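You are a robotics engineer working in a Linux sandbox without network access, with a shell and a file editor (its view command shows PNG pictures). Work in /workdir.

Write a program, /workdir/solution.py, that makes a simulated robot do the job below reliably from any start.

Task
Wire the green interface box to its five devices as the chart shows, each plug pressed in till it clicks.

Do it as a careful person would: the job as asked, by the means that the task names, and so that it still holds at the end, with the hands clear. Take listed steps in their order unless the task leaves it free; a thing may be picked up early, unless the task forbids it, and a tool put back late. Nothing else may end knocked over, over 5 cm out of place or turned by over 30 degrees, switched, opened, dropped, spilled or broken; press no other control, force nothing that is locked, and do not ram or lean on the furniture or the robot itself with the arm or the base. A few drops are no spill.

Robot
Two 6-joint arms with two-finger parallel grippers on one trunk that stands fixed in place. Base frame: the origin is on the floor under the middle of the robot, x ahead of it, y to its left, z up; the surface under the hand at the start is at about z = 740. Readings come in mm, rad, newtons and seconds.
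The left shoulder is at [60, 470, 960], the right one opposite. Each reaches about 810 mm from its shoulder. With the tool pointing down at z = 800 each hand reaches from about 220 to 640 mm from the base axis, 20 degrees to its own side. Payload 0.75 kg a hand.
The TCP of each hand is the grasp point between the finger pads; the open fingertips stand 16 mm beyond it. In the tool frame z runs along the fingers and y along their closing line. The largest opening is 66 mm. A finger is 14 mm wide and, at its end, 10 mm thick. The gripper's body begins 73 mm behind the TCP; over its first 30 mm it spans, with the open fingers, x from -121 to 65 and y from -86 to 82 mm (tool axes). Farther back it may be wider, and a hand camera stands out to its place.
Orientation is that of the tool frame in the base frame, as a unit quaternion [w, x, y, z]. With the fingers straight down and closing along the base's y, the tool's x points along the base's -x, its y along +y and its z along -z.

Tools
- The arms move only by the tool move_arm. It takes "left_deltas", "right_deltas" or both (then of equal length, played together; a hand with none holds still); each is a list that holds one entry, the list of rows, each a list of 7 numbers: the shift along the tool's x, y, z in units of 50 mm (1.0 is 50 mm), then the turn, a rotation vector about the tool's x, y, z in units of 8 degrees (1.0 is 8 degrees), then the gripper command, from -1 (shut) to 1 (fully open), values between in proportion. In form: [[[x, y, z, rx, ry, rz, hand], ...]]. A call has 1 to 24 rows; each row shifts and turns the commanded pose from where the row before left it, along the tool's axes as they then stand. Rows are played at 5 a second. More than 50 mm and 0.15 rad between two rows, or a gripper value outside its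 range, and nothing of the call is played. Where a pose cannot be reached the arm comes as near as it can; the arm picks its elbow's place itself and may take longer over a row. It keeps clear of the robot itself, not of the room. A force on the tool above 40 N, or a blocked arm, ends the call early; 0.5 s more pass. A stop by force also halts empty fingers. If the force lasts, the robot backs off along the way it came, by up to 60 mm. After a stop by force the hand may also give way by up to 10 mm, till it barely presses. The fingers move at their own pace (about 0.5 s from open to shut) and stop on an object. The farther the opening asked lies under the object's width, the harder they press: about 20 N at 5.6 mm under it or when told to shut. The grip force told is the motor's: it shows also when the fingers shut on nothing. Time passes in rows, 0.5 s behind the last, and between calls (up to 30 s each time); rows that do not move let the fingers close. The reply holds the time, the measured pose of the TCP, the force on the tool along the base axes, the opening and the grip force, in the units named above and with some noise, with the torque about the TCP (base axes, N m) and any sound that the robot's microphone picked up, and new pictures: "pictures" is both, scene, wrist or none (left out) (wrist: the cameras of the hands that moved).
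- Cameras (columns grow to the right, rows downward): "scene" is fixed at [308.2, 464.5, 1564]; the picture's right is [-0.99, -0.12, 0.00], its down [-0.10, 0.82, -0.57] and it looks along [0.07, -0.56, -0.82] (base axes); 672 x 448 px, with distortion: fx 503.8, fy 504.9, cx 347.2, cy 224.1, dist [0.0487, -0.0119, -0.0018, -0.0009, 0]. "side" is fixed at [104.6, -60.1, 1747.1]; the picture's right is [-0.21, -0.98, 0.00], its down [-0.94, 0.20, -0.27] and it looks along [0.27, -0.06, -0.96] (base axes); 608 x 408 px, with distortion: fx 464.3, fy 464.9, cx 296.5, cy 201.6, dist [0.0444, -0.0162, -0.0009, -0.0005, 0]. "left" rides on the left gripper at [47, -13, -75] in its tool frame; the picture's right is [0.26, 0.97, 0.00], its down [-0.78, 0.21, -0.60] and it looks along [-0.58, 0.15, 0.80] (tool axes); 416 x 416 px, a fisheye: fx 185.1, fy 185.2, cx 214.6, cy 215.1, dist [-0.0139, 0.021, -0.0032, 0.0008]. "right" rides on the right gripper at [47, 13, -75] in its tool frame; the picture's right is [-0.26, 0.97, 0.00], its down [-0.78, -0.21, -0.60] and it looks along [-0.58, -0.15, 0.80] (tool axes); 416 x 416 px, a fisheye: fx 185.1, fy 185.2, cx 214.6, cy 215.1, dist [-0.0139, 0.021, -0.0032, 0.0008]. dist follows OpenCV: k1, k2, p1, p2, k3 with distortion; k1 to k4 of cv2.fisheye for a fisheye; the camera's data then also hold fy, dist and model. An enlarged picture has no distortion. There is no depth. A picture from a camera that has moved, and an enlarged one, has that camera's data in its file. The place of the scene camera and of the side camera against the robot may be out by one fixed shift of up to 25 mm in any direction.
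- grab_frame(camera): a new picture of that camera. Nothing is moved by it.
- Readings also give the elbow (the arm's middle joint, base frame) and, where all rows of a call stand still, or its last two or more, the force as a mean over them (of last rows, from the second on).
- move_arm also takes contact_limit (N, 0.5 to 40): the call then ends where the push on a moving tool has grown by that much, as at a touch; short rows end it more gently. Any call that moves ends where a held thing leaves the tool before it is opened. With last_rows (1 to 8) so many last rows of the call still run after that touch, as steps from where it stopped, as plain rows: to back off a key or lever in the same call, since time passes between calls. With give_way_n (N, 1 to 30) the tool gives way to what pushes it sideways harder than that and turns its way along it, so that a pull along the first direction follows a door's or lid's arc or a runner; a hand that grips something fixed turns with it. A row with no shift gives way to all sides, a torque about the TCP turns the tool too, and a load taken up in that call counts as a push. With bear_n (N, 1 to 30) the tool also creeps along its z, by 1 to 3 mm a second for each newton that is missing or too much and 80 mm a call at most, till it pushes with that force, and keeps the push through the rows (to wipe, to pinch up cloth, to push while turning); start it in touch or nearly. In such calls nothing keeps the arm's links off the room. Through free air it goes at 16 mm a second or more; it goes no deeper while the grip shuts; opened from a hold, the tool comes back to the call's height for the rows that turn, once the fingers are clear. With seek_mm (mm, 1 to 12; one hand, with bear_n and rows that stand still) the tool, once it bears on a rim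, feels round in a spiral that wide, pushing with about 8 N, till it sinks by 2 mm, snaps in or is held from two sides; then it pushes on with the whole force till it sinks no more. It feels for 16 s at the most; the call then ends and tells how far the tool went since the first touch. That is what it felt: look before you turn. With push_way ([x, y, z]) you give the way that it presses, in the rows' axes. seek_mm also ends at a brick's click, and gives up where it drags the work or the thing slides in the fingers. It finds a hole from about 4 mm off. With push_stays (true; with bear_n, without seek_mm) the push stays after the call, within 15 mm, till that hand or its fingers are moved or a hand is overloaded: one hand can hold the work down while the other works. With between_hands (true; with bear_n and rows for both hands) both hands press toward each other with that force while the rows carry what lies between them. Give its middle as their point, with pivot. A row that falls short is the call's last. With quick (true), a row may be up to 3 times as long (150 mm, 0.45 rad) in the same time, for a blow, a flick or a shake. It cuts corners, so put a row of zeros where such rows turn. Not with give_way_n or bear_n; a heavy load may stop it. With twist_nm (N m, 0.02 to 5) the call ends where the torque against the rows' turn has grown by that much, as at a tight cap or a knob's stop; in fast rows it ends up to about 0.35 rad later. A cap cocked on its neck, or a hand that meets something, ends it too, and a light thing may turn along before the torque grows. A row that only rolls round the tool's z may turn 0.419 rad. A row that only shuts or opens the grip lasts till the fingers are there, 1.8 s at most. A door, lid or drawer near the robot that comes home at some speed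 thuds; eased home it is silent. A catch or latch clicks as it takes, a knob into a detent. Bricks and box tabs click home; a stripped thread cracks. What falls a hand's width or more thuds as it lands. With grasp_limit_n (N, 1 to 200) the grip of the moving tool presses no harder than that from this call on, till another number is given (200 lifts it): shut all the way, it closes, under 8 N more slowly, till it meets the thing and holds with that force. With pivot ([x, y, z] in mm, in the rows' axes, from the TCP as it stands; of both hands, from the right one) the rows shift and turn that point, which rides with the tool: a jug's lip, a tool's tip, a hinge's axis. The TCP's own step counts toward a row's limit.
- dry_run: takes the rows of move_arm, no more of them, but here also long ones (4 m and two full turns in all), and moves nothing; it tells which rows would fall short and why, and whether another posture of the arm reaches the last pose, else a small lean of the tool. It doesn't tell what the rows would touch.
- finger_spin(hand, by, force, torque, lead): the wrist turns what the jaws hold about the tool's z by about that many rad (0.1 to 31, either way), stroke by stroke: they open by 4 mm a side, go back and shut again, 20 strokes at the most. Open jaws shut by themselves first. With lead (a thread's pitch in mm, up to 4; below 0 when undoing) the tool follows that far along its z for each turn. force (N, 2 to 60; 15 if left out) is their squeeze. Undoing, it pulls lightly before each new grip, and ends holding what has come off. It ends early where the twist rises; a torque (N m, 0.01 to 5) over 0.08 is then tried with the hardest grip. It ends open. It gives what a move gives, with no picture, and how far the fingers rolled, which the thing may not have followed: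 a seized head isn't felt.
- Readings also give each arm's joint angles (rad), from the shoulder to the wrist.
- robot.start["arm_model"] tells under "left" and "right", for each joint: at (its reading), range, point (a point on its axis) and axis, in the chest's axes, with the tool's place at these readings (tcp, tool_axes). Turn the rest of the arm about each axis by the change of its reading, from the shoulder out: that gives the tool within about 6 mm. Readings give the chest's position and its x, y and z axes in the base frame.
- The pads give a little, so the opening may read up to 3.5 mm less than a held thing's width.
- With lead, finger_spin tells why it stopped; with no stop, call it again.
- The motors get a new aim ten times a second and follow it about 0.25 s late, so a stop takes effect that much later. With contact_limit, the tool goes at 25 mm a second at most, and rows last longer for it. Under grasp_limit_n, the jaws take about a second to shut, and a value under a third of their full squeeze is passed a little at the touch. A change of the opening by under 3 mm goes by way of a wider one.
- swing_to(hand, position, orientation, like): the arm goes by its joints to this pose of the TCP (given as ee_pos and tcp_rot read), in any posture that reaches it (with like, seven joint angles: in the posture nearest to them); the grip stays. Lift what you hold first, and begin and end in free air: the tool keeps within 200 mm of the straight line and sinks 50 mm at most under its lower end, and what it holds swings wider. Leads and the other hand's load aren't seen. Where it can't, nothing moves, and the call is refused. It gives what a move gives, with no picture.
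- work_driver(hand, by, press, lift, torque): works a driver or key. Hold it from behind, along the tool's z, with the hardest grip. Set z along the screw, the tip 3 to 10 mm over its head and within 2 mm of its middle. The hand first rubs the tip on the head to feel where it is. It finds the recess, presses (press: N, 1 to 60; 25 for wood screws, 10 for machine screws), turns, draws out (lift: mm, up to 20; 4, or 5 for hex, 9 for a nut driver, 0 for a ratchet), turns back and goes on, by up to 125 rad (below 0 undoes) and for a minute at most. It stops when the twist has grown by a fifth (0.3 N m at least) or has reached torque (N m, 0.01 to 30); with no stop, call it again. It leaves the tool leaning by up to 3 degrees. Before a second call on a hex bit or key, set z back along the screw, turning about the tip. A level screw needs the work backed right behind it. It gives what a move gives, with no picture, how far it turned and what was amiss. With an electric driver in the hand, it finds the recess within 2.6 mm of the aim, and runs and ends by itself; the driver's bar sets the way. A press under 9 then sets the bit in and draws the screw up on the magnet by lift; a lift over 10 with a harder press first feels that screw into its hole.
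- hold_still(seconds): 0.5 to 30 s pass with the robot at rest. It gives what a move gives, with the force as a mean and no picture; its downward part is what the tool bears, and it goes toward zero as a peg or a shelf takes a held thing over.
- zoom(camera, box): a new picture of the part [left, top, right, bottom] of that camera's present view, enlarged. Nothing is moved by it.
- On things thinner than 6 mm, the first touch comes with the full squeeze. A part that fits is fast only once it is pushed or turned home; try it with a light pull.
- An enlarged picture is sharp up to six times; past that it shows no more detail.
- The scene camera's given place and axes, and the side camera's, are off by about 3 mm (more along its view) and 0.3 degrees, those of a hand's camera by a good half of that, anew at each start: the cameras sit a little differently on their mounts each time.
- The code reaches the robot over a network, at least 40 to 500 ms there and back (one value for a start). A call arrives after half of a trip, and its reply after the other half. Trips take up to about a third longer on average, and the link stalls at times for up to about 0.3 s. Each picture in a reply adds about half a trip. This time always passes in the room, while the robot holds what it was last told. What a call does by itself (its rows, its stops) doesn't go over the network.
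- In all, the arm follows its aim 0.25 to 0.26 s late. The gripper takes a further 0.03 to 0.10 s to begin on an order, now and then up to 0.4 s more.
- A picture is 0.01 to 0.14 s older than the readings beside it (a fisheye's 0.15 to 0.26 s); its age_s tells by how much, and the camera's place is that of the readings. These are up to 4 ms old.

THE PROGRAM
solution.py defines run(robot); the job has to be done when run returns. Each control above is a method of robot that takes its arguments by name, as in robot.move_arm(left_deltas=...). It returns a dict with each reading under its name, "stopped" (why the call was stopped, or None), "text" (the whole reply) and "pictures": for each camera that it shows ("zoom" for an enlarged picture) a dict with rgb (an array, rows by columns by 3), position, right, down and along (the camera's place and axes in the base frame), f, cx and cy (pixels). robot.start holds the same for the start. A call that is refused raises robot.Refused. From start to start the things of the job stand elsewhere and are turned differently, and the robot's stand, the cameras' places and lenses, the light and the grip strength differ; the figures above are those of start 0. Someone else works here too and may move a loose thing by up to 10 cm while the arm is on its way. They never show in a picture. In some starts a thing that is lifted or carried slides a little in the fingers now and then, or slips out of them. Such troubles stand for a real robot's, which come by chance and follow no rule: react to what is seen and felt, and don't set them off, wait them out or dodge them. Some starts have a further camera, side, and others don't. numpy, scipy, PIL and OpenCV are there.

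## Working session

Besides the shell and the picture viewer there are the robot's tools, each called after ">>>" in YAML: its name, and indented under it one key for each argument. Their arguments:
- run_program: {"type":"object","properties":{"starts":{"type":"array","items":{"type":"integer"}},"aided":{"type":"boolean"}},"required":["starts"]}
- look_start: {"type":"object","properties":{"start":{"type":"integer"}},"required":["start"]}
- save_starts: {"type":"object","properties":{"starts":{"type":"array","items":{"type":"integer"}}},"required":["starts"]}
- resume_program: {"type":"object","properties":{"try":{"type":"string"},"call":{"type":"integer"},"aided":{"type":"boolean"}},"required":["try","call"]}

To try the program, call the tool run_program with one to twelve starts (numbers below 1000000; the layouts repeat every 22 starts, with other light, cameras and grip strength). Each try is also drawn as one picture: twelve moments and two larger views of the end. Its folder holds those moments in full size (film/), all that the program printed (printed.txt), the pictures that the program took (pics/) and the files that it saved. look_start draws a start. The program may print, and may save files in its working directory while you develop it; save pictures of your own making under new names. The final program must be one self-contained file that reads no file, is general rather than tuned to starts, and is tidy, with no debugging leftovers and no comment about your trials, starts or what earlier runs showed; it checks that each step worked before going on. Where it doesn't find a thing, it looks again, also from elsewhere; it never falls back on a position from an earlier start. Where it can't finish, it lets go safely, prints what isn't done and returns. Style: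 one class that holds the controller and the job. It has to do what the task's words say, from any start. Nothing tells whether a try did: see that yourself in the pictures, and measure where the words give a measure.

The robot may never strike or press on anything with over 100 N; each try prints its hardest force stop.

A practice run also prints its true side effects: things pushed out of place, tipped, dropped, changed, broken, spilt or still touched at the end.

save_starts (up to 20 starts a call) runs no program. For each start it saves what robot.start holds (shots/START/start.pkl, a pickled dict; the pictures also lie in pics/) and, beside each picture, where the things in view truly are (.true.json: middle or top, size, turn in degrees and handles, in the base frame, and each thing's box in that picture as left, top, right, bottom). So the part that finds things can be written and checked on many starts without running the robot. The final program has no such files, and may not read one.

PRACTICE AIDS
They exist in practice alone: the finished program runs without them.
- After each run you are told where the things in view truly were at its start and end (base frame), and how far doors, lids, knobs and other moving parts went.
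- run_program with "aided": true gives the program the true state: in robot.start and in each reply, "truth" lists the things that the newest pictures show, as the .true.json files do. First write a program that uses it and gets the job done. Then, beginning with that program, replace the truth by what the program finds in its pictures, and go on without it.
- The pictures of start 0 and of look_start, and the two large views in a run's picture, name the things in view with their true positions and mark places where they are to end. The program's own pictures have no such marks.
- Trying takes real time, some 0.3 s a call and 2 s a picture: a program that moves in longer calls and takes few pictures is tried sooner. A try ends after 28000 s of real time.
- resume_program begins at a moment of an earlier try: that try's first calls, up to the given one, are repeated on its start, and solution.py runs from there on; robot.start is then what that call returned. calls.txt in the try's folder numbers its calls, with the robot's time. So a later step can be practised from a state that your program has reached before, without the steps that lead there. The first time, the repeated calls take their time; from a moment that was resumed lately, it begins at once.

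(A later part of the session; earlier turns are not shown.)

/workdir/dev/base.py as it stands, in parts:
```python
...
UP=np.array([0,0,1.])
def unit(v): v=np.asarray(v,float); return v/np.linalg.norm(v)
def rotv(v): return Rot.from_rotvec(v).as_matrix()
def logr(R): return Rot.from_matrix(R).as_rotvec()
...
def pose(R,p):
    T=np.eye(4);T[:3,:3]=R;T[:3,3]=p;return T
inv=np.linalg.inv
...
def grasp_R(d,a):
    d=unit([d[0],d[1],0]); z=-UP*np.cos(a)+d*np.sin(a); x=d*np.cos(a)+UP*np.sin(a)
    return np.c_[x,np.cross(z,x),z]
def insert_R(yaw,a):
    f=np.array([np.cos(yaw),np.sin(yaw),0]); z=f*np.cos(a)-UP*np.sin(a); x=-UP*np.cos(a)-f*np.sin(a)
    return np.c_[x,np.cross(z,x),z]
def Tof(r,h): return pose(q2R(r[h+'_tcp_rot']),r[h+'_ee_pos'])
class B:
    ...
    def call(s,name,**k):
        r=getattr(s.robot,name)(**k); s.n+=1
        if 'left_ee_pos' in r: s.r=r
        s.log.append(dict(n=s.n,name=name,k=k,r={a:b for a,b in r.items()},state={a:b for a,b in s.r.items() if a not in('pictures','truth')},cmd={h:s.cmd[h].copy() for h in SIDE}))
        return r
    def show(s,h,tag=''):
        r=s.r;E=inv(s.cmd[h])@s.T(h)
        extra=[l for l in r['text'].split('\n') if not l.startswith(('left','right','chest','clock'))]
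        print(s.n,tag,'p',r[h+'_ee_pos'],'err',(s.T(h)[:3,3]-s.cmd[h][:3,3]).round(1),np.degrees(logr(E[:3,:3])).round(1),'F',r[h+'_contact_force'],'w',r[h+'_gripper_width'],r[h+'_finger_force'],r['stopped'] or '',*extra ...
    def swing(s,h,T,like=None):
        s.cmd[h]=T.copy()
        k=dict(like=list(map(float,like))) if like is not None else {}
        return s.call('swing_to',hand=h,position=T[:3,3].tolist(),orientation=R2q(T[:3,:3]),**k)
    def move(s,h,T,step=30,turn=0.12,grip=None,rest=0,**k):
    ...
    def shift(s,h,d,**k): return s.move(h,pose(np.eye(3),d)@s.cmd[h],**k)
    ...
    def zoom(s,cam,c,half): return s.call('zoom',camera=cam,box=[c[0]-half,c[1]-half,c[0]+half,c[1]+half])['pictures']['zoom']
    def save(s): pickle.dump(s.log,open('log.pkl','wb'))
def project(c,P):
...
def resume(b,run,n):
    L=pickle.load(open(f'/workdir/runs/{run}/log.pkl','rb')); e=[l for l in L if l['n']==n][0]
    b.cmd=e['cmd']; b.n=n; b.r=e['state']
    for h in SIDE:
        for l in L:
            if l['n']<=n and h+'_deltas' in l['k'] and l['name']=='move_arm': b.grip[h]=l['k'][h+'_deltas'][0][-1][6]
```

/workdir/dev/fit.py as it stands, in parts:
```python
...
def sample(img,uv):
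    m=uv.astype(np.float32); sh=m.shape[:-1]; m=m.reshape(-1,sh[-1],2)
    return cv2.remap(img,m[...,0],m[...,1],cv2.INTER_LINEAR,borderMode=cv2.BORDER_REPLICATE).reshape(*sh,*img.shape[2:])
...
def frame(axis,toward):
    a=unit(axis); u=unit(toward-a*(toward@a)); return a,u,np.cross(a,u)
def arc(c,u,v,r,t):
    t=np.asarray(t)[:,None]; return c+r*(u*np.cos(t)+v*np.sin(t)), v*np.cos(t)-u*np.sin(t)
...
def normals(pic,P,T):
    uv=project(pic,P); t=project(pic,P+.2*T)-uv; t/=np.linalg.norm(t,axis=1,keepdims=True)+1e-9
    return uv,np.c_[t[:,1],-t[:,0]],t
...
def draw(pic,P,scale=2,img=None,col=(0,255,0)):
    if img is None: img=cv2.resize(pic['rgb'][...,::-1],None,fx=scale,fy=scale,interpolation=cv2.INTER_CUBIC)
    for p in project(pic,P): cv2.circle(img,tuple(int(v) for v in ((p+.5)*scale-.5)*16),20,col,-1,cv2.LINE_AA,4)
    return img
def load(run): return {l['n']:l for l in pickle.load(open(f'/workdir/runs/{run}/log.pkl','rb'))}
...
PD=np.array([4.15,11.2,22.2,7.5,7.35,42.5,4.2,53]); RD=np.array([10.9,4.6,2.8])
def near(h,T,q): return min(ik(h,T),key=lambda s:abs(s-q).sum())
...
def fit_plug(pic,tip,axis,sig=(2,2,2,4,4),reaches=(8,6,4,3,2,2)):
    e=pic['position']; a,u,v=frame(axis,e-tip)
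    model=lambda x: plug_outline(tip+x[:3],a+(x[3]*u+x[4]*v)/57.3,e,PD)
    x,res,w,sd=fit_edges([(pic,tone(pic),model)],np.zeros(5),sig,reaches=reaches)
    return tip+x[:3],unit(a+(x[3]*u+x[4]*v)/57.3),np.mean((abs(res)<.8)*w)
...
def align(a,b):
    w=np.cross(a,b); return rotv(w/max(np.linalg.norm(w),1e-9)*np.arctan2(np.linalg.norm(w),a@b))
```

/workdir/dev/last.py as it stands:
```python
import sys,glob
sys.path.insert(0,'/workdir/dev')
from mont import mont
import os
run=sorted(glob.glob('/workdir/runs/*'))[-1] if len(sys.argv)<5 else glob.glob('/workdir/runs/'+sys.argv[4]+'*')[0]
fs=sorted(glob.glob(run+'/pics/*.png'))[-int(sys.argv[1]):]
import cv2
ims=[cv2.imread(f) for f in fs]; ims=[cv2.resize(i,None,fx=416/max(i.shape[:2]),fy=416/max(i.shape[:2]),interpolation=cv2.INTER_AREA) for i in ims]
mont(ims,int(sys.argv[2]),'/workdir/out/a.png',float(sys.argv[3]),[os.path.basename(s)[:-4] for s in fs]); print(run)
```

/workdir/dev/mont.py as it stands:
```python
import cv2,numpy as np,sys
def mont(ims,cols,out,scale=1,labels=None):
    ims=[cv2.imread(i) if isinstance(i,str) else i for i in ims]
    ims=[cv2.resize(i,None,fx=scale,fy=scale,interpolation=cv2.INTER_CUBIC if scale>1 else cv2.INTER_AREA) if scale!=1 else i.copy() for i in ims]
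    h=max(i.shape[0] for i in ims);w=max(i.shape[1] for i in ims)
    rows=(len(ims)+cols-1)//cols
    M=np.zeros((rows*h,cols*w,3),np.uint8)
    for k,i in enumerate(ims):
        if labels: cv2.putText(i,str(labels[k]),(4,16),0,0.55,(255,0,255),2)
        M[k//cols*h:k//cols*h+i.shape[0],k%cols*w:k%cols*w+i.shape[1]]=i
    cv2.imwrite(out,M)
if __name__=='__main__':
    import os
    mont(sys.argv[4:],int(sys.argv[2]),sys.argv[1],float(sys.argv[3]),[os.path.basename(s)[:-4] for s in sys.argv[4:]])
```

>>> resume_program:
  try: "008_start0"
  call: 48

```text
start 0: the program ran to its end; ended at 70 s after 4 calls; force stops 0; side effects: if red lead a is still touched; picture: runs/009_start0/film.png
truly, at the start (base frame, mm): yellow lead middle [369.0, -136.0, 743.0]; yellow plug middle [369.0, 124.0, 747.0], turned 180.0 degrees; yellow plug middle [369.0, -396.0, 747.0], turned 1.0 degrees; blue lead middle [447.0, -140.0, 743.0]; blue plug middle [447.0, 120.0, 747.0], turned 2.0 degrees; blue plug middle [447.0, -400.0, 747.0], turned 2.0 degrees; green lead middle [346.0, -37.0, 743.0]; green plug middle [345.0, 223.0, 747.0], turned 180.0 degrees; green plug middle [347.0, -296.0, 747.0], turned 9.0 degrees; red lead middle [405.0, -50.0, 743.0]; red plug middle [423.0, 208.0, 747.0], turned 169.0 degrees; red plug middle [386.0, -309.0, 747.0], turned -4.0 degrees; black lead middle [310.0, -152.0, 743.0]; black plug middle [331.0, 107.0, 747.0], turned 176.0 degrees; black plug middle [292.0, -411.0, 747.0], turned -4.0 degrees
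truly, at the end (base frame, mm): yellow lead middle [368.0, -136.0, 743.0]; yellow plug middle [369.0, 124.0, 748.0], turned 134.0 degrees; yellow plug middle [369.0, -396.0, 748.0], turned 179.0 degrees; blue lead middle [447.0, -140.0, 743.0]; blue plug middle [447.0, 120.0, 747.0], turned 2.0 degrees; blue plug middle [447.0, -400.0, 747.0], turned 2.0 degrees; green lead middle [346.0, -37.0, 743.0]; green plug middle [345.0, 223.0, 747.0], turned 180.0 degrees; green plug middle [347.0, -296.0, 747.0], turned 9.0 degrees; red lead middle [510.0, -174.0, 828.0]; red plug middle [547.0, -41.0, 824.0], turned -35.0 degrees; red plug middle [385.0, -338.0, 748.0], turned -18.0 degrees; black lead middle [310.0, -152.0, 743.0]; black plug middle [331.0, 107.0, 747.0], turned 176.0 degrees; black plug middle [292.0, -411.0, 747.0], turned -4.0 degrees; wiring chart middle [751.0, -99.0, 873.0], turned -100.0 degrees
49 67.0 p [546.5, -26.3, 831.2] err [-3.1  6.3 -8. ] [-0.6 -2.4 -0.3] F [-8.0, 10.7, 16.4] w 14.2 19.8  the left tool went since the first touch: [-3.1, 1.9, -3.8]
51 69.1 p [547.0, -26.7, 831.2] err [-2.6  5.9 -8. ] [-0.6 -2.4 -0.3] F [-5.9, 8.3, 15.3] w 14.1 19.6
```

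```bash
cd /workdir; python3 dev/last.py 2 2 1.2
```

```text
/workdir/runs/009_start0
```

View /workdir/out/a.png

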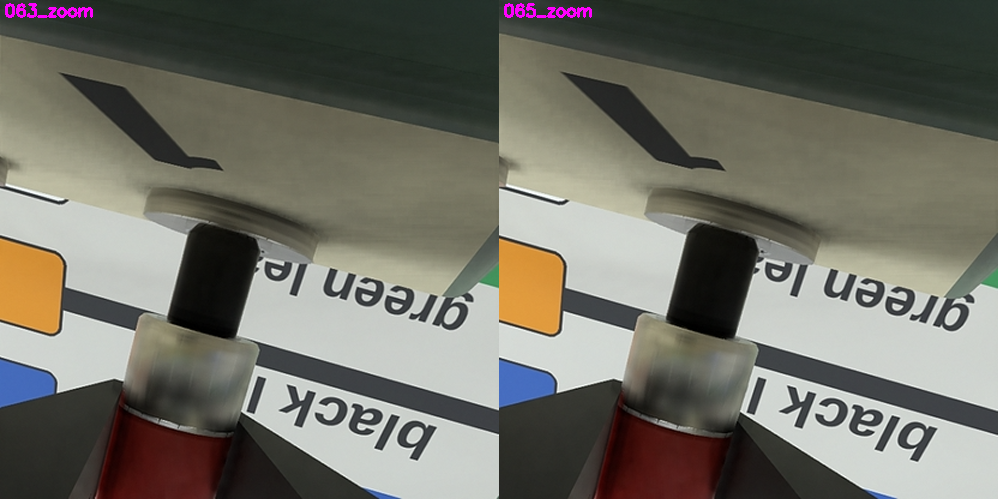

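```bash
cd /workdir; cat > dev/fit2.py <<'E'
from fit import *
TINT={'red':(1,-.5,-.5),'yellow':(.5,.5,-1),'blue':(-.8,-.2,1),'green':(-.7,1,-.3),'black':(-.33,-.33,-.33)}
DARK=(-.33,-.33,-.33); ANY=(0,0,0)
def plug_edges(tip,axis,eye,colour,D=PD):
    """points, tangents, and the colour direction that rises to the edge's left (zeros: any)"""
    nose,sN,sC,rC,rB,sB,rT,sT=D; tint=np.array(TINT[colour]); dark=np.array(DARK); no=np.zeros(3)
    a,u,v=frame(axis,eye-tip); dist=(eye-tip)@u; P=[];T=[];K=[]
    for s0,s1,r0,r1,n,key in ((1.5,sN-1.5,nose,nose,10,dark),(sN+1,sC-1,rC,rC,6,no),(sC+2,sB-1,rB,rB,8,tint),(sB,sT,rB,rT,6,tint)):
        k=(np.arange(n)+.5)/n; s=s0+(s1-s0)*k; r=r0+(r1-r0)*k
        c=np.clip((r0+(r1-r0)*(-(eye-tip)@a-s0)/(s1-s0))/dist,-.9,.9)
        for g in (1,-1):
            w=u*c+g*v*np.sqrt(1-c*c); P.append(tip-np.outer(s,a)+np.outer(r,w)); T.append(np.tile(g*unit(-a*(s1-s0)+w*(r1-r0)),(n,1))); K+=[key]*n
    for s,r,t,key in ((0,nose-.7,np.linspace(-1.1,1.1,6),dark),(sN,rC-.3,np.linspace(-.45,.45,6),-dark),(sN,rC-.3,[-1.15,-.95,-.75,.75,.95,1.15],no),(sC,rC,np.linspace(-1.2,1.2,14),tint),(sT,rT,np.linspace(-1.1,1.1,4),no)):
        p,t=arc(tip-s*a,u,v,r,t); P.append(p);T.append(t);K+=[key]*len(p)
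    return np.vstack(P),np.vstack(T),np.array(K)
def ring_edges(c,n,eye,D=RD):
    ro,ri,h=D; a,u,v=frame(n,eye-c); t=np.arange(36)*np.pi/18
    parts=[arc(c,u,v,ro,t),arc(c,u,v,ri,t[::2]),arc(c-h*a,u,v,ro,np.linspace(-1.3,1.3,14))]
    return np.vstack([p for p,_ in parts]),np.vstack([t for _,t in parts]),np.array([ANY]*36+[DARK]*18+[ANY]*14)
class Edges:
    def __init__(s,pic): s.pic=pic; s.img=np.sqrt(pic['rgb'].astype(np.float32)+12); s.g={}
    def grad(s,blur):
        if blur not in s.g:
            b=cv2.GaussianBlur(s.img,(0,0),blur); s.g[blur]=[cv2.Sobel(b,cv2.CV_32F,i,1-i,borderType=cv2.BORDER_REPLICATE)*(2.5*np.hypot(blur,.7)/8) for i in (1,0)]
        return s.g[blur]
    def step(s,uv,n,K,blur):
        gx,gy=s.grad(blur); g=sample(gx,uv)*n[...,:1].astype(np.float32)+sample(gy,uv)*n[...,1:].astype(np.float32)
        free=~K.any(-1); r=np.where(free,np.sqrt((g*g).mean(-1)),(g*K.astype(np.float32)).sum(-1))
        h,w=s.img.shape[:2]
        return np.maximum(r,0)*((uv[...,0]>1)&(uv[...,1]>1)&(uv[...,0]<w-2)&(uv[...,1]<h-2))
    def lin(s,model,x):
        P,T,K=model(x); uv,n,t=normals(s.pic,P,T)
        J=np.stack([(project(s.pic,model(x+d)[0])-uv)/1e-2 for d in np.eye(len(x))*1e-2])
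        return uv,-n,t,K,J
    def search(s,model,sigma,keep=4,count=3000):
        sigma=np.array(sigma,float); rng=np.random.default_rng(0); uv,n,t,K,J=s.lin(model,0*sigma)
        Jn=(J*n).sum(2); H=Jn@Jn.T/len(uv); X=rng.normal(size=(count,len(sigma)))*sigma
        for blur in (4,2,1.2):
            if blur<4:
                C=inv(H/(1.2*blur)**2+np.diag((.6*sigma)**-2)); X=np.repeat(X,40,0); X[np.arange(len(X))%40>0]+=rng.multivariate_normal(0*sigma,C,len(X)*39//40)
            r=s.step(uv+np.tensordot(X,J,1),n,K,blur); score=(r/(r+.8)).mean(1)-.004*((X/sigma)**2).sum(1)
            X=X[np.argsort(-score)[:40]]
        out=[]
        for x in X:
            if len(out)<keep and all((x-o)@H@(x-o)>4 for o in out): out.append(x)
        return out
    def refine(s,model,x,sigma,reaches=(4,3,2,2)):
        sigma=np.array(sigma,float); j=None
        for reach in reaches:
            uv,n,t,K,J=s.lin(model,x); J=(J*n).sum(2).T; d=np.arange(-reach-.5,reach+.6,.5); j=np.arange(len(uv))
            g=sum(s.step(uv+n*d[:,None,None]+k*t,n,K,.8) for k in (-1.5,0,1.5)).T/3
            sc=((g[:,1:-1]>=g[:,2:])&(g[:,1:-1]>g[:,:-2]))*np.sqrt(g[:,1:-1])*np.exp(-.5*(d[1:-1]/(.8*reach))**2); i=sc.argmax(1)+1
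            a,b,c=g[j,i-1],g[j,i],g[j,i+1]; ok=sc.max(1)>0
            off=d[i]+ok*.25*(a-c)/np.minimum(a-2*b+c,-1e-6); w=ok*np.clip((b-.15)/.7,0,1); dx=0*x
            for k in (.6,.4,.3,.3):
                W=w/(1+((off-J@dx)/(k*reach))**2)**2/.7**2
                H=J.T@(J*W[:,None])+np.diag(sigma**-2); dx=np.linalg.solve(H,J.T@(W*off)-x/sigma**2)
            x=x+dx
        return x,float(np.mean(w*np.exp(-.5*((off-J@dx)/.8)**2))),inv(H)
    def fit(s,model,sigma,**k):
        return max((s.refine(model,x,sigma) for x in s.search(model,sigma,**k)),key=lambda r:r[1]-.002*((r[0]/sigma)**2).sum())
def plug_in_hand(E,T,tip,ax,colour,sig=(2.5,1,2.5,4,1.5)):
    R,p=T[:3,:3],T[:3,3]; e=E.pic['position']
    def state(x):
        a=rotv(np.radians([0,x[3],0])+np.radians(x[4])*np.cross(ax,[0,1,0]))@ax
        return tip-26*ax+x[:3]+26*a,a
    def model(x): t,a=state(x); return plug_edges(p+R@t,R@a,e,colour)
    x,q,C=E.fit(model,np.array(sig,float)); return *state(x),q,model(x)[0],np.sqrt(np.diag(C))
def ring_fit(E,c,n,sig=(3,3,3,1.5,1.5)):
    e=E.pic['position']; state=lambda x:(c+x[:3],unit(n+[x[3]/57.3,x[4]/57.3,0]))
    model=lambda x: ring_edges(*state(x),e)
    x,q,C=E.fit(model,np.array(sig,float)); return *state(x),q,model(x)[0],np.sqrt(np.diag(C))
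E
cat > dev/t3.py <<'E'
from fit2 import *
from mont import mont
np.set_printoptions(precision=2,suppress=True,linewidth=200)
ims=[]
for run,ns in (('006_start0',(29,31,35)),('008_start0',(40,42,44,48,57)),('009_start0',(50,))):
  L=load(run)
  for n in ns:
    pic=L[n]['r']['pictures']['zoom']; T=Tof(L[n]['state'],'left'); E=Edges(pic); t0=time.time()
    t,a,q,P,sd=plug_in_hand(E,T,np.array([29,0,20.]),unit([.92,0,.39]),'red'); im=draw(pic,P,2)
    print(n,round(pic['f']),t,np.degrees([np.arctan2(a[2],a[0]),a[1]]),round(q,2),sd,round(time.time()-t0,2))
    if n>31:
        c,nn,q,P,sd=ring_fit(E,np.array([560,-30,798.]),UP); draw(pic,P,2,im); print('      ring',c,np.degrees(nn[:2]),round(q,2),sd)
    ims.append(im[:,150:650])
mont(ims,5,'/workdir/out/a.png',0.7)
E
cd dev; python3 t3.py
```

```text
29 448 [28.82  0.13 19.85] [24.85 -0.1 ] 0.89 [0.06 0.03 0.14 0.32 0.09] 0.23
31 448 [29.04 -0.2  19.47] [24.52 -0.12] 0.91 [0.06 0.03 0.15 0.32 0.1 ] 0.2
35 375 [28.85 -1.16 20.39] [24.14  0.03] 0.68 [0.11 0.07 0.42 0.76 0.2 ] 0.17
      ring [557.28 -28.79 795.84] [-1.53 -0.51] 0.29 [0.84 0.13 0.41 0.52 0.65]
40 614 [31.75 -0.47 19.62] [22.3   0.35] 0.62 [0.07 0.06 0.27 0.51 0.16] 0.21
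      ring [559.43 -29.85 798.11] [-0.4  -1.35] 0.54 [0.38 0.11 0.15 0.18 0.23]
42 614 [31.57 -0.51 19.56] [22.37  0.32] 0.63 [0.07 0.05 0.27 0.49 0.14] 0.23
      ring [556.27 -29.53 802.37] [-2.11  0.64] 0.31 [0.7  0.11 0.17 0.36 0.26]
44 614 [31.54  0.73 19.4 ] [22.31  0.53] 0.66 [0.06 0.05 0.25 0.45 0.12] 0.19
      ring [558.66 -29.26 798.88] [-0.1  -1.75] 0.56 [0.4  0.1  0.1  0.2  0.16]
48 614 [32.19 -0.62 18.97] [20.18  0.15] 0.65 [0.09 0.04 0.23 0.72 0.13] 0.22
      ring [561.72 -30.24 795.07] [ 0.74 -1.05] 0.37 [0.99 0.26 0.22 0.24 0.26]
57 614 [32.9  -0.28 15.3 ] [15.24  0.27] 0.6 [0.08 0.05 0.23 0.58 0.14] 0.19
      ring [558.38 -26.49 801.04] [ 2.08 -2.1 ] 0.25 [1.07 0.28 0.16 0.26 0.28]
50 614 [29.3  -0.29 15.7 ] [16.5   0.64] 0.59 [0.06 0.05 0.25 0.53 0.13] 0.17
      ring [562.62 -27.74 797.19] [ 5.24 -1.6 ] 0.47 [1.58 0.62 0.2  0.22 0.25]
```

View /workdir/out/a.png

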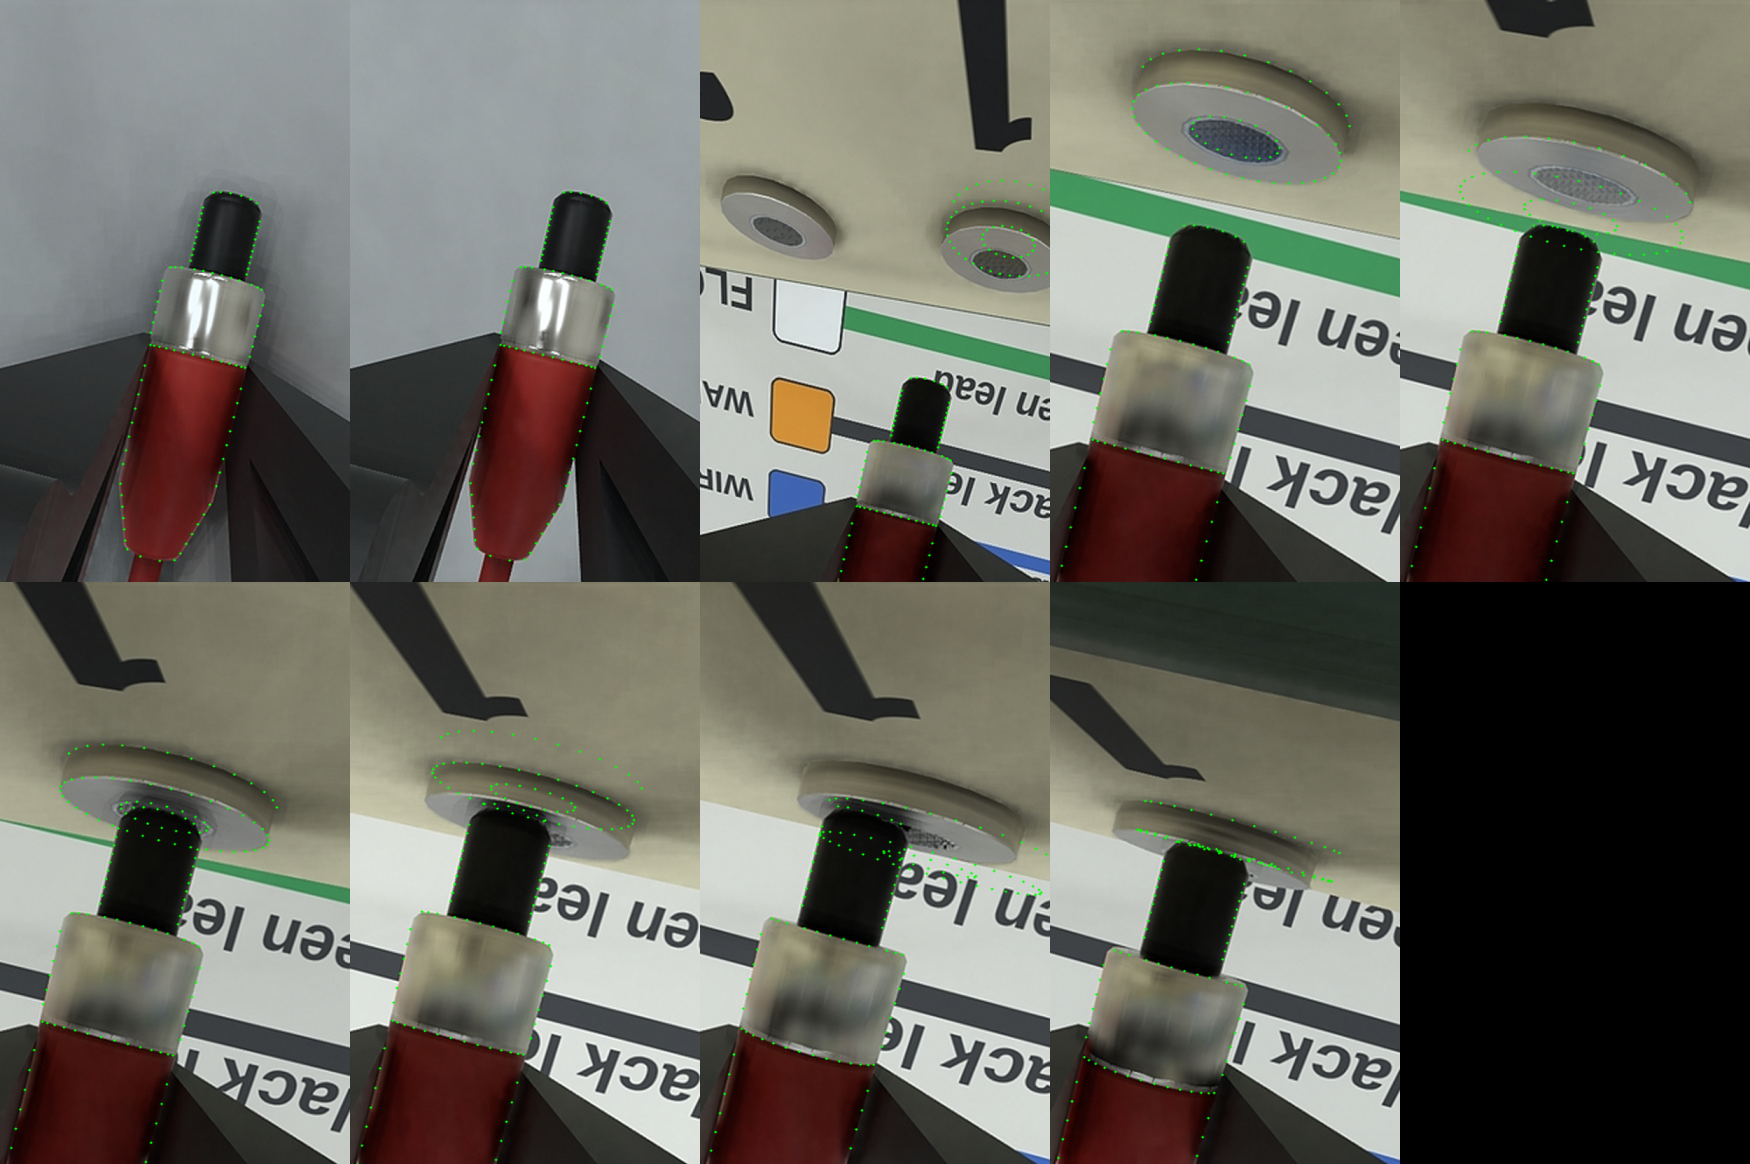

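```bash
cd /workdir; cat >> dev/fit2.py <<'E'
def joints(b,h):
    """joint angles refined so that they give the TCP position as read"""
    q=np.array(b.r[h+'_joint angles']); return q
LEVER=np.array([600,600,1,450,150,220,40.])
class Fine:
    def __init__(s,b,h): s.b,s.h=b,h; s.E={}
    def now(s):
        b,h=s.b,s.h; q=np.array(b.r[h+'_joint angles']); F=fk(h,q); return q,b.T(h)[:3,3]-F[:3,3]
    def go(s,T,n=1,learn=True,rest=0):
        b,h=s.b,s.h; q,off=s.now()
        t=near(h,pose(T[:3,:3],T[:3,3]-off),q); c=near(h,b.cmd[h],q); e=c-q; d=t-q; sg=np.sign(d); act=abs(d)*LEVER>.25
        edge=np.array([s.E.get((j,sg[j]),sag(h,q)[j]+.75*sg[j]*FR[j]) for j in range(7)])
        e1=np.where(act&(sg*edge>sg*e),edge,e); c1=np.where(act,t+e1,c)
        rows=[]; A=b.cmd[h]
        for k in range(1,n+1):
            C=fk(h,np.where(act,q+e1+d*k/n,c)); D=inv(A)@C; A=C
            rows.append([*map(float,D[:3,3]/50),*map(float,np.degrees(logr(D[:3,:3]))/8),b.grip[h]])
        b.cmd[h]=C; b.call('move_arm',**{h+'_deltas':[rows+[[0]*6+[b.grip[h]]]*rest]})
        q1,_=s.now()
        for j in range(7):
            if act[j] and learn: s.E[j,sg[j]]=(c1-q1)[j]
        f=lambda v:np.delete(v,2)*1e3
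        print('   want',f(d).round(0),'got',f(q1-q).round(0),'lag',f(c1-q1).round(0),'miss',(b.T(h)[:3,3]-T[:3,3]).round(1))
E
cat > solution.py <<'E'
import sys; sys.path.insert(0,'/workdir/dev')
from fit2 import *
np.set_printoptions(precision=2,suppress=True,linewidth=200)
def run(robot):
    b=B(robot); h='left'; resume(b,'008_start0',40)
    tip=np.array([31.7,-.5,19.6]); ax=unit([.925,0,.38]); c=np.array([559.45,-29.85,798.1]); n=unit([-.007,-.024,1])
    def look():
        nonlocal tip,ax
        pic=b.zoom(h,(225,160),55); T=b.T(h); R,p=T[:3,:3],T[:3,3]; E=Edges(pic)
        tip,ax,q,_,_=plug_in_hand(E,T,tip,ax,'red')
        c2,n2,q2,_,_=ring_fit(E,c,n,(1,1,1,.5,.5)); print('  plug',tip,ax,round(q,2),'ring',c2,round(q2,2),'rel',p+R@tip-c2,np.degrees(np.cross(R@ax,-n)))
    def aim(z):
        R=b.T(h)[:3,:3]; R=align(R@ax,-n)@R; return pose(R,c+z*n-R@tip)
    F=Fine(b,h)
    for z in (8,8,8,2.5,2.5,2.5):
        F.go(aim(z),2)
    look()
    F.go(aim(2.5)); F.go(aim(-4),4,False); b.show(h); look()
    F.go(aim(-11),4,False); b.show(h); look()
    for i in range(6):
        b.shift(h,[0,0,-5]); b.show(h)
        if i%2: look()
    b.save()
E
```

```text
(no output)
```

>>> resume_program:
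  try: "008_start0"
  call: 40

```text
start 0: the program ran to its end; ended at 65 s after 21 calls; force stops 0; side effects: if red lead a is still touched; picture: runs/010_start0/film.png
truly, at the start (base frame, mm): yellow lead middle [369.0, -136.0, 743.0]; yellow plug middle [369.0, 124.0, 747.0], turned 180.0 degrees; yellow plug middle [369.0, -396.0, 747.0], turned 1.0 degrees; blue lead middle [447.0, -140.0, 743.0]; blue plug middle [447.0, 120.0, 747.0], turned 2.0 degrees; blue plug middle [447.0, -400.0, 747.0], turned 2.0 degrees; green lead middle [346.0, -37.0, 743.0]; green plug middle [345.0, 223.0, 747.0], turned 180.0 degrees; green plug middle [347.0, -296.0, 747.0], turned 9.0 degrees; red lead middle [405.0, -50.0, 743.0]; red plug middle [423.0, 208.0, 747.0], turned 169.0 degrees; red plug middle [386.0, -309.0, 747.0], turned -4.0 degrees; black lead middle [310.0, -152.0, 743.0]; black plug middle [331.0, 107.0, 747.0], turned 176.0 degrees; black plug middle [292.0, -411.0, 747.0], turned -4.0 degrees
truly, at the end (base frame, mm): yellow lead middle [368.0, -136.0, 744.0]; yellow plug middle [369.0, 124.0, 748.0], turned 173.0 degrees; yellow plug middle [369.0, -396.0, 748.0], turned -180.0 degrees; blue lead middle [447.0, -140.0, 743.0]; blue plug middle [447.0, 120.0, 747.0], turned 2.0 degrees; blue plug middle [447.0, -400.0, 747.0], turned 2.0 degrees; green lead middle [346.0, -37.0, 743.0]; green plug middle [345.0, 223.0, 747.0], turned 180.0 degrees; green plug middle [347.0, -296.0, 747.0], turned 9.0 degrees; red lead middle [519.0, -177.0, 823.0]; red plug middle [559.0, -44.0, 817.0], turned -35.0 degrees; red plug middle [385.0, -338.0, 748.0], turned -20.0 degrees; black lead middle [310.0, -152.0, 743.0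]; black plug middle [331.0, 107.0, 747.0], turned 176.0 degrees; black plug middle [292.0, -411.0, 747.0], turned -4.0 degrees; wiring chart middle [751.0, -99.0, 873.0], turned -100.0 degrees
 2. -31.   5. -18.   4.  15.] miss [ 0.4 -0.8 -0.1]
   want [-0. -3.  6. -3.  0.  3.] got [  0.   0.  13. -19.   0.   9.] lag [  2. -35.  -2.  -4.   4.   6.] miss [-0.9  0.5 -3. ]
   want [-2.  7. -5. -9. -4. 19.] got [ 0.  9. -4. -7. -2. 30.] lag [ -5. -13. -18.  -5.  -3.   4.] miss [-1.  -0.2 -1.1]
   want [ -1.   1.  -4.   3.   2. -14.] got [ -2.   0.  -3.   5.   4. -14.] lag [ -4. -12. -20.  -3.   3.  -4.] miss [ 0.5  1.3 -0.8]
   want [ 2.  2. -6.  8.  2. -8.] got [  0.   4. -11.  18.   0. -23.] lag [  5. -14. -14. -13.   5.  11.] miss [ 1.7  0.9 -0.1]
  plug [32.03 -0.53 19.38] [0.93 0.01 0.38] 0.74 ring [558.39 -29.47 798.39] 0.57 rel [2.37 0.69 1.89] [-0.72 -0.01 -0.01]
   want [  2.  -2.   8. -20.   1.  33.] got [  0.   0.   4. -25.  -2.  30.] lag [  7. -37.   2.  -8.   7.  14.] miss [ 1.  -0.4  0.3]
   want [  1.  12.   0. -11.   4.  22.] got [ 2.  8. -2. -2.  8.  7.] lag [  6. -10.   4. -18.   3.  29.] miss [-0.1 -0.5  2.4]
49  p [553.9, -28.4, 833.5] err [ 2.   3.8 -7.1] [-0.4  0.9  0.8] F [-4.5, 7.3, 7.0] w 14.1 19.9 
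  plug [31.96 -0.56 18.88] [0.93 0.   0.36] 0.74 ring [558.5  -29.8  798.72] 0.57 rel [ 0.56 -0.19 -1.95] [-0.31 -0.85 -0.02]
   want [  0.  22.   2. -64.  10.  68.] got [  1.  16.   2. -66.  18.  75.] lag [  5.  -4.   4. -16.  -3.  21.] miss [ 0.9 -0.4  6.2]
51  p [554.7, -28.2, 829.9] err [ 2.7  3.3 -1.1] [-0.5  0.2  0.3] F [-4.5, 5.8, 9.4] w 14.1 19.9 
  plug [32.21 -0.46 17.94] [0.94 0.01 0.34] 0.66 ring [558.98 -29.78 798.73] 0.48 rel [ 0.86 -0.22 -5.31] [-0.06 -0.73 -0.02]
53  p [554.7, -28.4, 829.2] err [2.7 3.1 3.2] [-0.6 -0.2  0.3] F [-5.7, 7.3, 12.0] w 14.1 20.6 
54  p [555.7, -28.9, 828.0] err [3.7 2.6 7. ] [-0.6 -0.6  0.4] F [-8.4, 9.0, 14.9] w 14.1 20.5 
  plug [32.83 -0.21 15.66] [0.96 0.01 0.28] 0.62 ring [559.11 -29.89 798.38] 0.48 rel [ 0.11  0.12 -6.58] [-1.27 -3.3  -0.09]
56  p [557.5, -29.6, 827.4] err [ 5.5  1.9 11.4] [-0.7 -1.   0.4] F [-7.6, 9.4, 15.1] w 14.1 19.5 
57  p [558.7, -30.0, 826.7] err [ 6.7  1.5 15.7] [-0.7 -1.4  0.2] F [-7.2, 9.3, 16.0] w 14.2 19.9 
  plug [33.28 -0.03 12.45] [0.98 0.01 0.19] 0.55 ring [559.43 -30.11 798.14] 0.54 rel [ 0.32  0.18 -6.96] [-2.63 -7.4  -0.2 ]
59  p [559.7, -30.1, 825.6] err [ 7.7  1.4 19.6] [-0.7 -1.9  0.1] F [-6.2, 8.8, 18.1] w 14.2 19.9 
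60  p [561.0, -31.1, 823.6] err [ 9.   0.4 22.6] [-0.7 -2.   0.1] F [-7.0, 9.3, 18.9] w 14.1 20.1 
  plug [31.54  0.49  8.69] [0.99 0.02 0.12] 0.53 ring [559.63 -29.12 798.2 ] 0.49 rel [ 0.06 -0.67 -7.26] [ -4.05 -10.71  -0.29]
```

```bash
cd /workdir; python3 dev/last.py 6 6 0.7; cat runs/010*/printed.txt | head -8
```

```text
/workdir/runs/010_start0
   want [  3.  20. -17. -31.  17.  10.] got [  4.  22. -26. -19.  19.   0.] lag [  2. -11. -17. -20.   2.  15.] miss [ 0.4 -0.6 -0.4]
   want [ 1. -3.  4. -2.  2.  1.] got [ 0.  0.  0. -2.  0.  0.] lag [  2. -31.   5. -18.   4.  15.] miss [ 0.4 -0.8 -0.1]
   want [-0. -3.  6. -3.  0.  3.] got [  0.   0.  13. -19.   0.   9.] lag [  2. -35.  -2.  -4.   4.   6.] miss [-0.9  0.5 -3. ]
   want [-2.  7. -5. -9. -4. 19.] got [ 0.  9. -4. -7. -2. 30.] lag [ -5. -13. -18.  -5.  -3.   4.] miss [-1.  -0.2 -1.1]
   want [ -1.   1.  -4.   3.   2. -14.] got [ -2.   0.  -3.   5.   4. -14.] lag [ -4. -12. -20.  -3.   3.  -4.] miss [ 0.5  1.3 -0.8]
   want [ 2.  2. -6.  8.  2. -8.] got [  0.   4. -11.  18.   0. -23.] lag [  5. -14. -14. -13.   5.  11.] miss [ 1.7  0.9 -0.1]
  plug [32.03 -0.53 19.38] [0.93 0.01 0.38] 0.74 ring [558.39 -29.47 798.39] 0.57 rel [2.37 0.69 1.89] [-0.72 -0.01 -0.01]
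   want [  2.  -2.   8. -20.   1.  33.] got [  0.   0.   4. -25.  -2.  30.] lag [  7. -37.   2.  -8.   7.  14.] miss [ 1.  -0.4  0.3]
```

View /workdir/out/a.png

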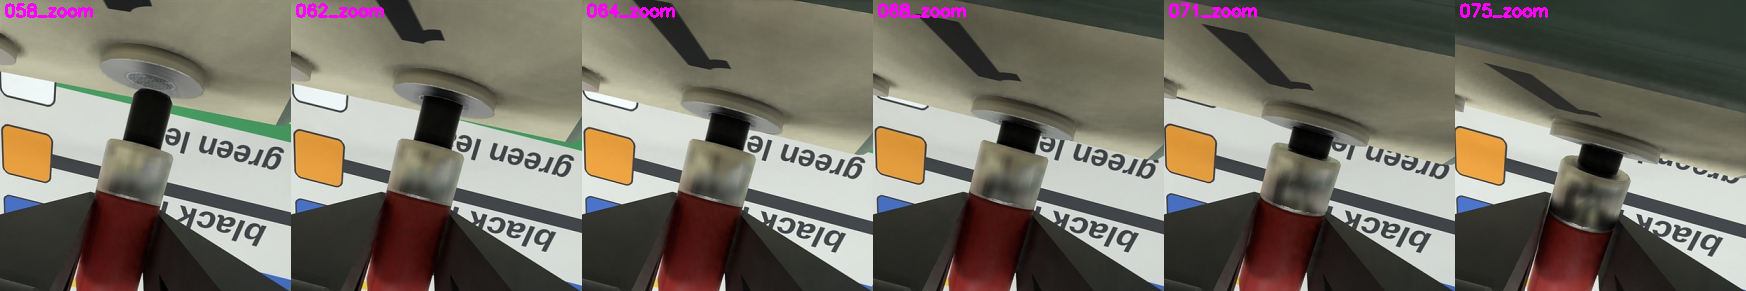

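```bash
cd /workdir; cat >> dev/fit2.py <<'E'
def jac(h,q):
    A=fk(h,q); J=np.zeros((6,7))
    for j in (0,1,3,4,5,6):
        Bm=fk(h,q+np.eye(7)[j]*1e-5); J[:3,j]=(Bm[:3,3]-A[:3,3])/1e-5; J[3:,j]=logr(Bm[:3,:3]@A[:3,:3].T)/1e-5
    return J
def torque(r,h):
    J=jac(h,np.array(r[h+'_joint angles'])); return J[:3].T@r[h+'_contact_force']/1e3+J[3:].T@r[h+'_moment']
E
cat > dev/t4.py <<'E'
from fit2 import *
np.set_printoptions(precision=2,suppress=True,linewidth=200)
img=np.full((3*280,6*300,3),255,np.uint8)
for ri,run in enumerate(('007_start0','007_start1','010_start0')):
  L=load(run)
  for hi,h in enumerate(SIDE):
    X=[];Y=[]
    for n in sorted(L):
        l=L[n]
        if h+'_deltas' not in l['k']: continue
        q=np.array(l['state'][h+'_joint angles']);c=near(h,l['cmd'][h],q); X.append(c-q);Y.append(torque(l['state'],h))
    if not X: continue
    X=np.array(X);Y=np.array(Y)
    for k,j in enumerate((0,1,3,4,5,6)):
        p=np.polyfit(X[:,j],Y[:,j],1); print(run,h,j,p,np.std(Y[:,j]-np.polyval(p,X[:,j])).round(3),Y[:,j].std().round(2),end=' | ' if k%3<2 else '\n')
        o=np.array([k*300+150,ri*280+140]); cv2.line(img,o-[140,0],o+[140,0],(200,200,200));cv2.line(img,o-[0,130],o+[0,130],(200,200,200))
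        for x,y in zip(X[:,j],Y[:,j]): cv2.circle(img,(o+[x*3500,-y*[30,15,0,20,80,80,300][j]]).astype(int),2,[(255,0,0),(0,0,255)][hi],-1)
cv2.imwrite('/workdir/out/a.png',img)
E
cd dev; python3 t4.py
```

```text
007_start0 left 0 [-36.46   0.05] 0.592 0.62 | 007_start0 left 1 [-94.76  -1.43] 1.066 1.44 | 007_start0 left 3 [-198.27   -1.17] 1.014 1.96
007_start0 left 4 [-11.2   -0.01] 0.303 0.31 | 007_start0 left 5 [-32.83  -0.06] 1.071 1.09 | 007_start0 left 6 [-10.44   0.01] 0.085 0.12
007_start0 right 0 [-40.23  -0.02] 0.502 0.53 | 007_start0 right 1 [-106.71   -1.83] 0.911 1.38 | 007_start0 right 3 [-194.56   -1.09] 0.889 1.68
007_start0 right 4 [6.9  0.06] 0.297 0.3 | 007_start0 right 5 [-29.19  -0.24] 0.824 0.84 | 007_start0 right 6 [-3.5   0.02] 0.07 0.07
007_start1 left 0 [-76.03  -0.03] 0.419 0.56 | 007_start1 left 1 [-115.45   -1.79] 0.854 1.31 | 007_start1 left 3 [-201.53   -1.07] 0.87 1.65
007_start1 left 4 [-13.65  -0.04] 0.278 0.29 | 007_start1 left 5 [-9.76  0.02] 0.858 0.86 | 007_start1 left 6 [-9.57  0.02] 0.101 0.12
007_start1 right 0 [-56.     0.07] 0.549 0.59 | 007_start1 right 1 [-81.6   -1.17] 1.089 1.39 | 007_start1 right 3 [-221.67   -1.2 ] 1.165 2.07
007_start1 right 4 [-3.68 -0.01] 0.276 0.28 | 007_start1 right 5 [-47.61  -0.25] 1.241 1.27 | 007_start1 right 6 [-8.24  0.03] 0.092 0.11
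010_start0 left 0 [ 3.49 -0.66] 0.912 0.91 | 010_start0 left 1 [-245.18   -5.85] 0.857 4.57 | 010_start0 left 3 [-165.57   -1.61] 0.888 2.07
010_start0 left 4 [-33.52  -0.67] 0.447 0.49 | 010_start0 left 5 [-145.56    0.83] 0.771 1.25 | 010_start0 left 6 [-4.51  0.01] 0.055 0.07
```

View /workdir/out/a.png

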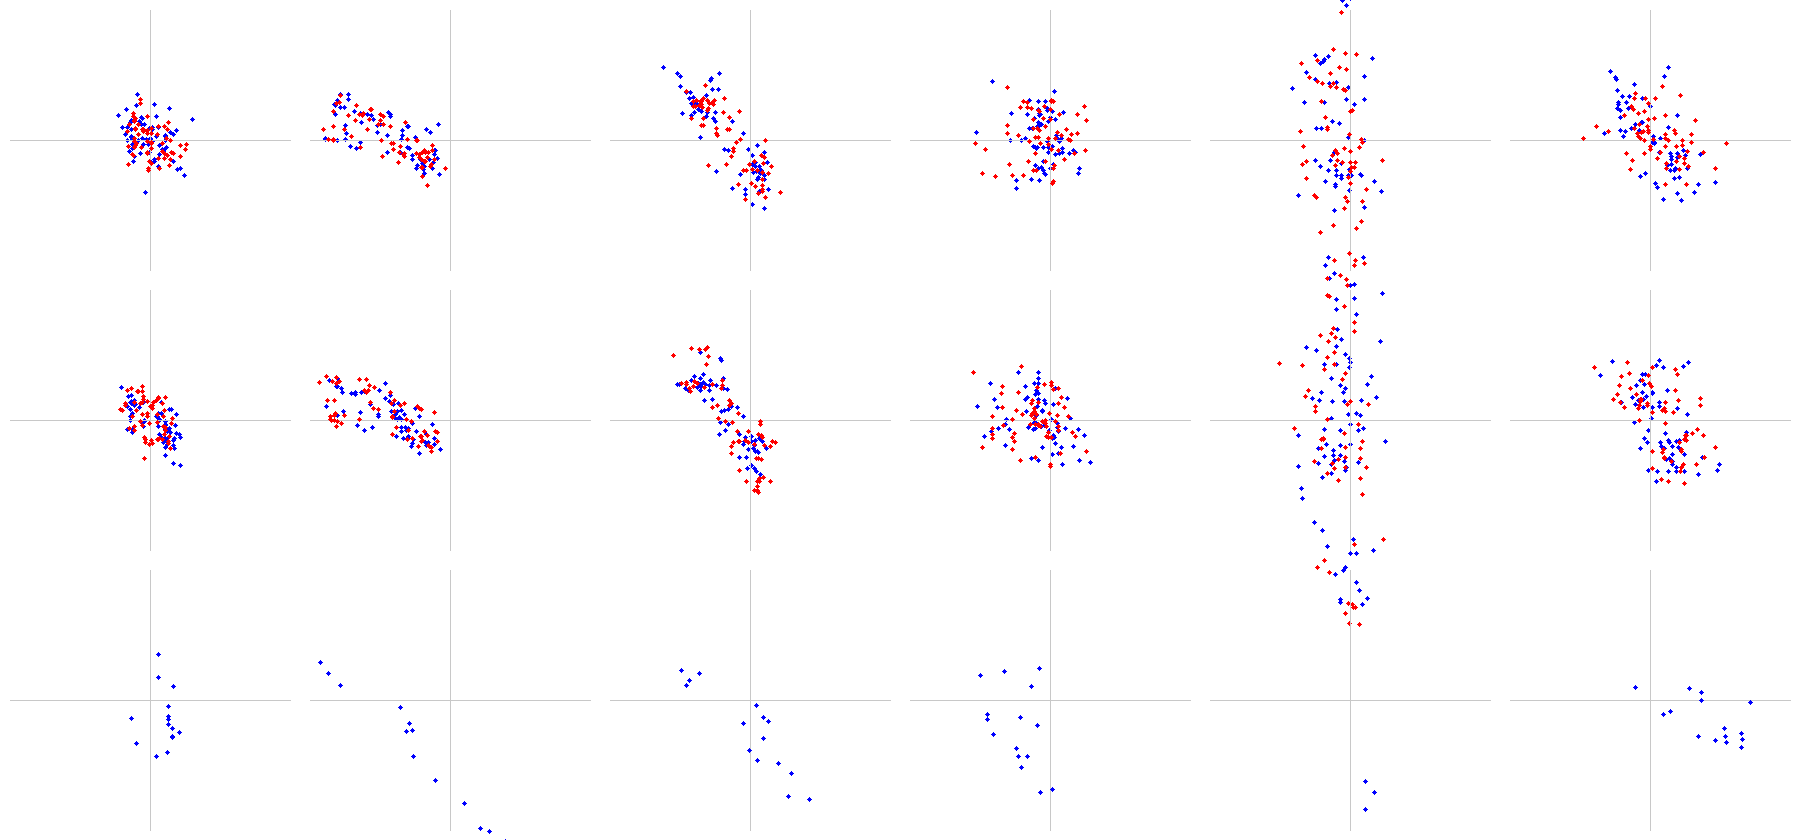

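```bash
cd /workdir; cat > solution.py <<'E'
import sys; sys.path.insert(0,'/workdir/dev')
from fit2 import *
np.set_printoptions(precision=2,suppress=True,linewidth=200)
def run(robot):
    b=B(robot); h='left'
    b.swing('right',pose(q2R([0,0,1,0]),[300,-560,1000]))
    if robot.start['left_ee_pos'][1]<100:
        T=pose(insert_R(-.35,.4),[550,-30,900]); b.swing(h,T); c=near(h,T,np.array(b.r[h+'_joint angles']))
        for j,st in ((0,2),(1,6),(3,4),(4,4),(5,3),(6,4)):
            for k in [1]*7+[-1]*10:
                c[j]+=k*st*1e-3; b.move(h,fk(h,c))
    else:
        b.swing('left',pose(q2R([0,0,1,0]),[300,560,1000])); h='right'
        for a in (25,32,39,46):
            R=grasp_R([0,1,0],np.radians(a)); b.swing(h,pose(R,[300,-330,870])); b.move(h,pose(R,[300,-330,800]))
            for i in range(14):
                b.shift(h,[0,0,-4])
                if b.T(h)[2,3]-b.cmd[h][2,3]>4: break
            b.show(h,a); b.zoom('scene',project(robot.start['pictures']['scene'],[300,-390,790]).round().tolist(),110); b.call('grab_frame',camera=h)
            b.shift(h,[0,0,80])
    b.save()
E
cat > dev/t5.py <<'E'
from fit2 import *
import sys
np.set_printoptions(precision=0,suppress=True,linewidth=200)
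L=load(sys.argv[1]);h='left'; q0=np.array(L[2]['state'][h+'_joint angles'])
img=np.full((400,1800,3),255,np.uint8);cols=[(255,0,0),(0,160,0),(0,0,0),(0,0,255),(200,0,200),(0,200,200),(0,0,0)]
Q=np.array([L[n]['state'][h+'_joint angles'] for n in sorted(L) if n>=2]); C=np.array([near(h,L[n]['cmd'][h],q0) for n in sorted(L) if n>=2])
img=np.full((6*160,1800,3),255,np.uint8)
for k,j in enumerate((0,1,3,4,5,6)):
    for A,col in ((Q,(0,0,255)),(C,(255,0,0))):
        p=np.c_[np.arange(len(A))*17+10,k*160+100-(A[:,j]-q0[j])*2500].astype(np.int32); cv2.polylines(img,[p],False,col)
        for u in p: cv2.circle(img,u,2,col,-1)
cv2.imwrite('/workdir/out/b.png',img)
E
```

```text
(no output)
```

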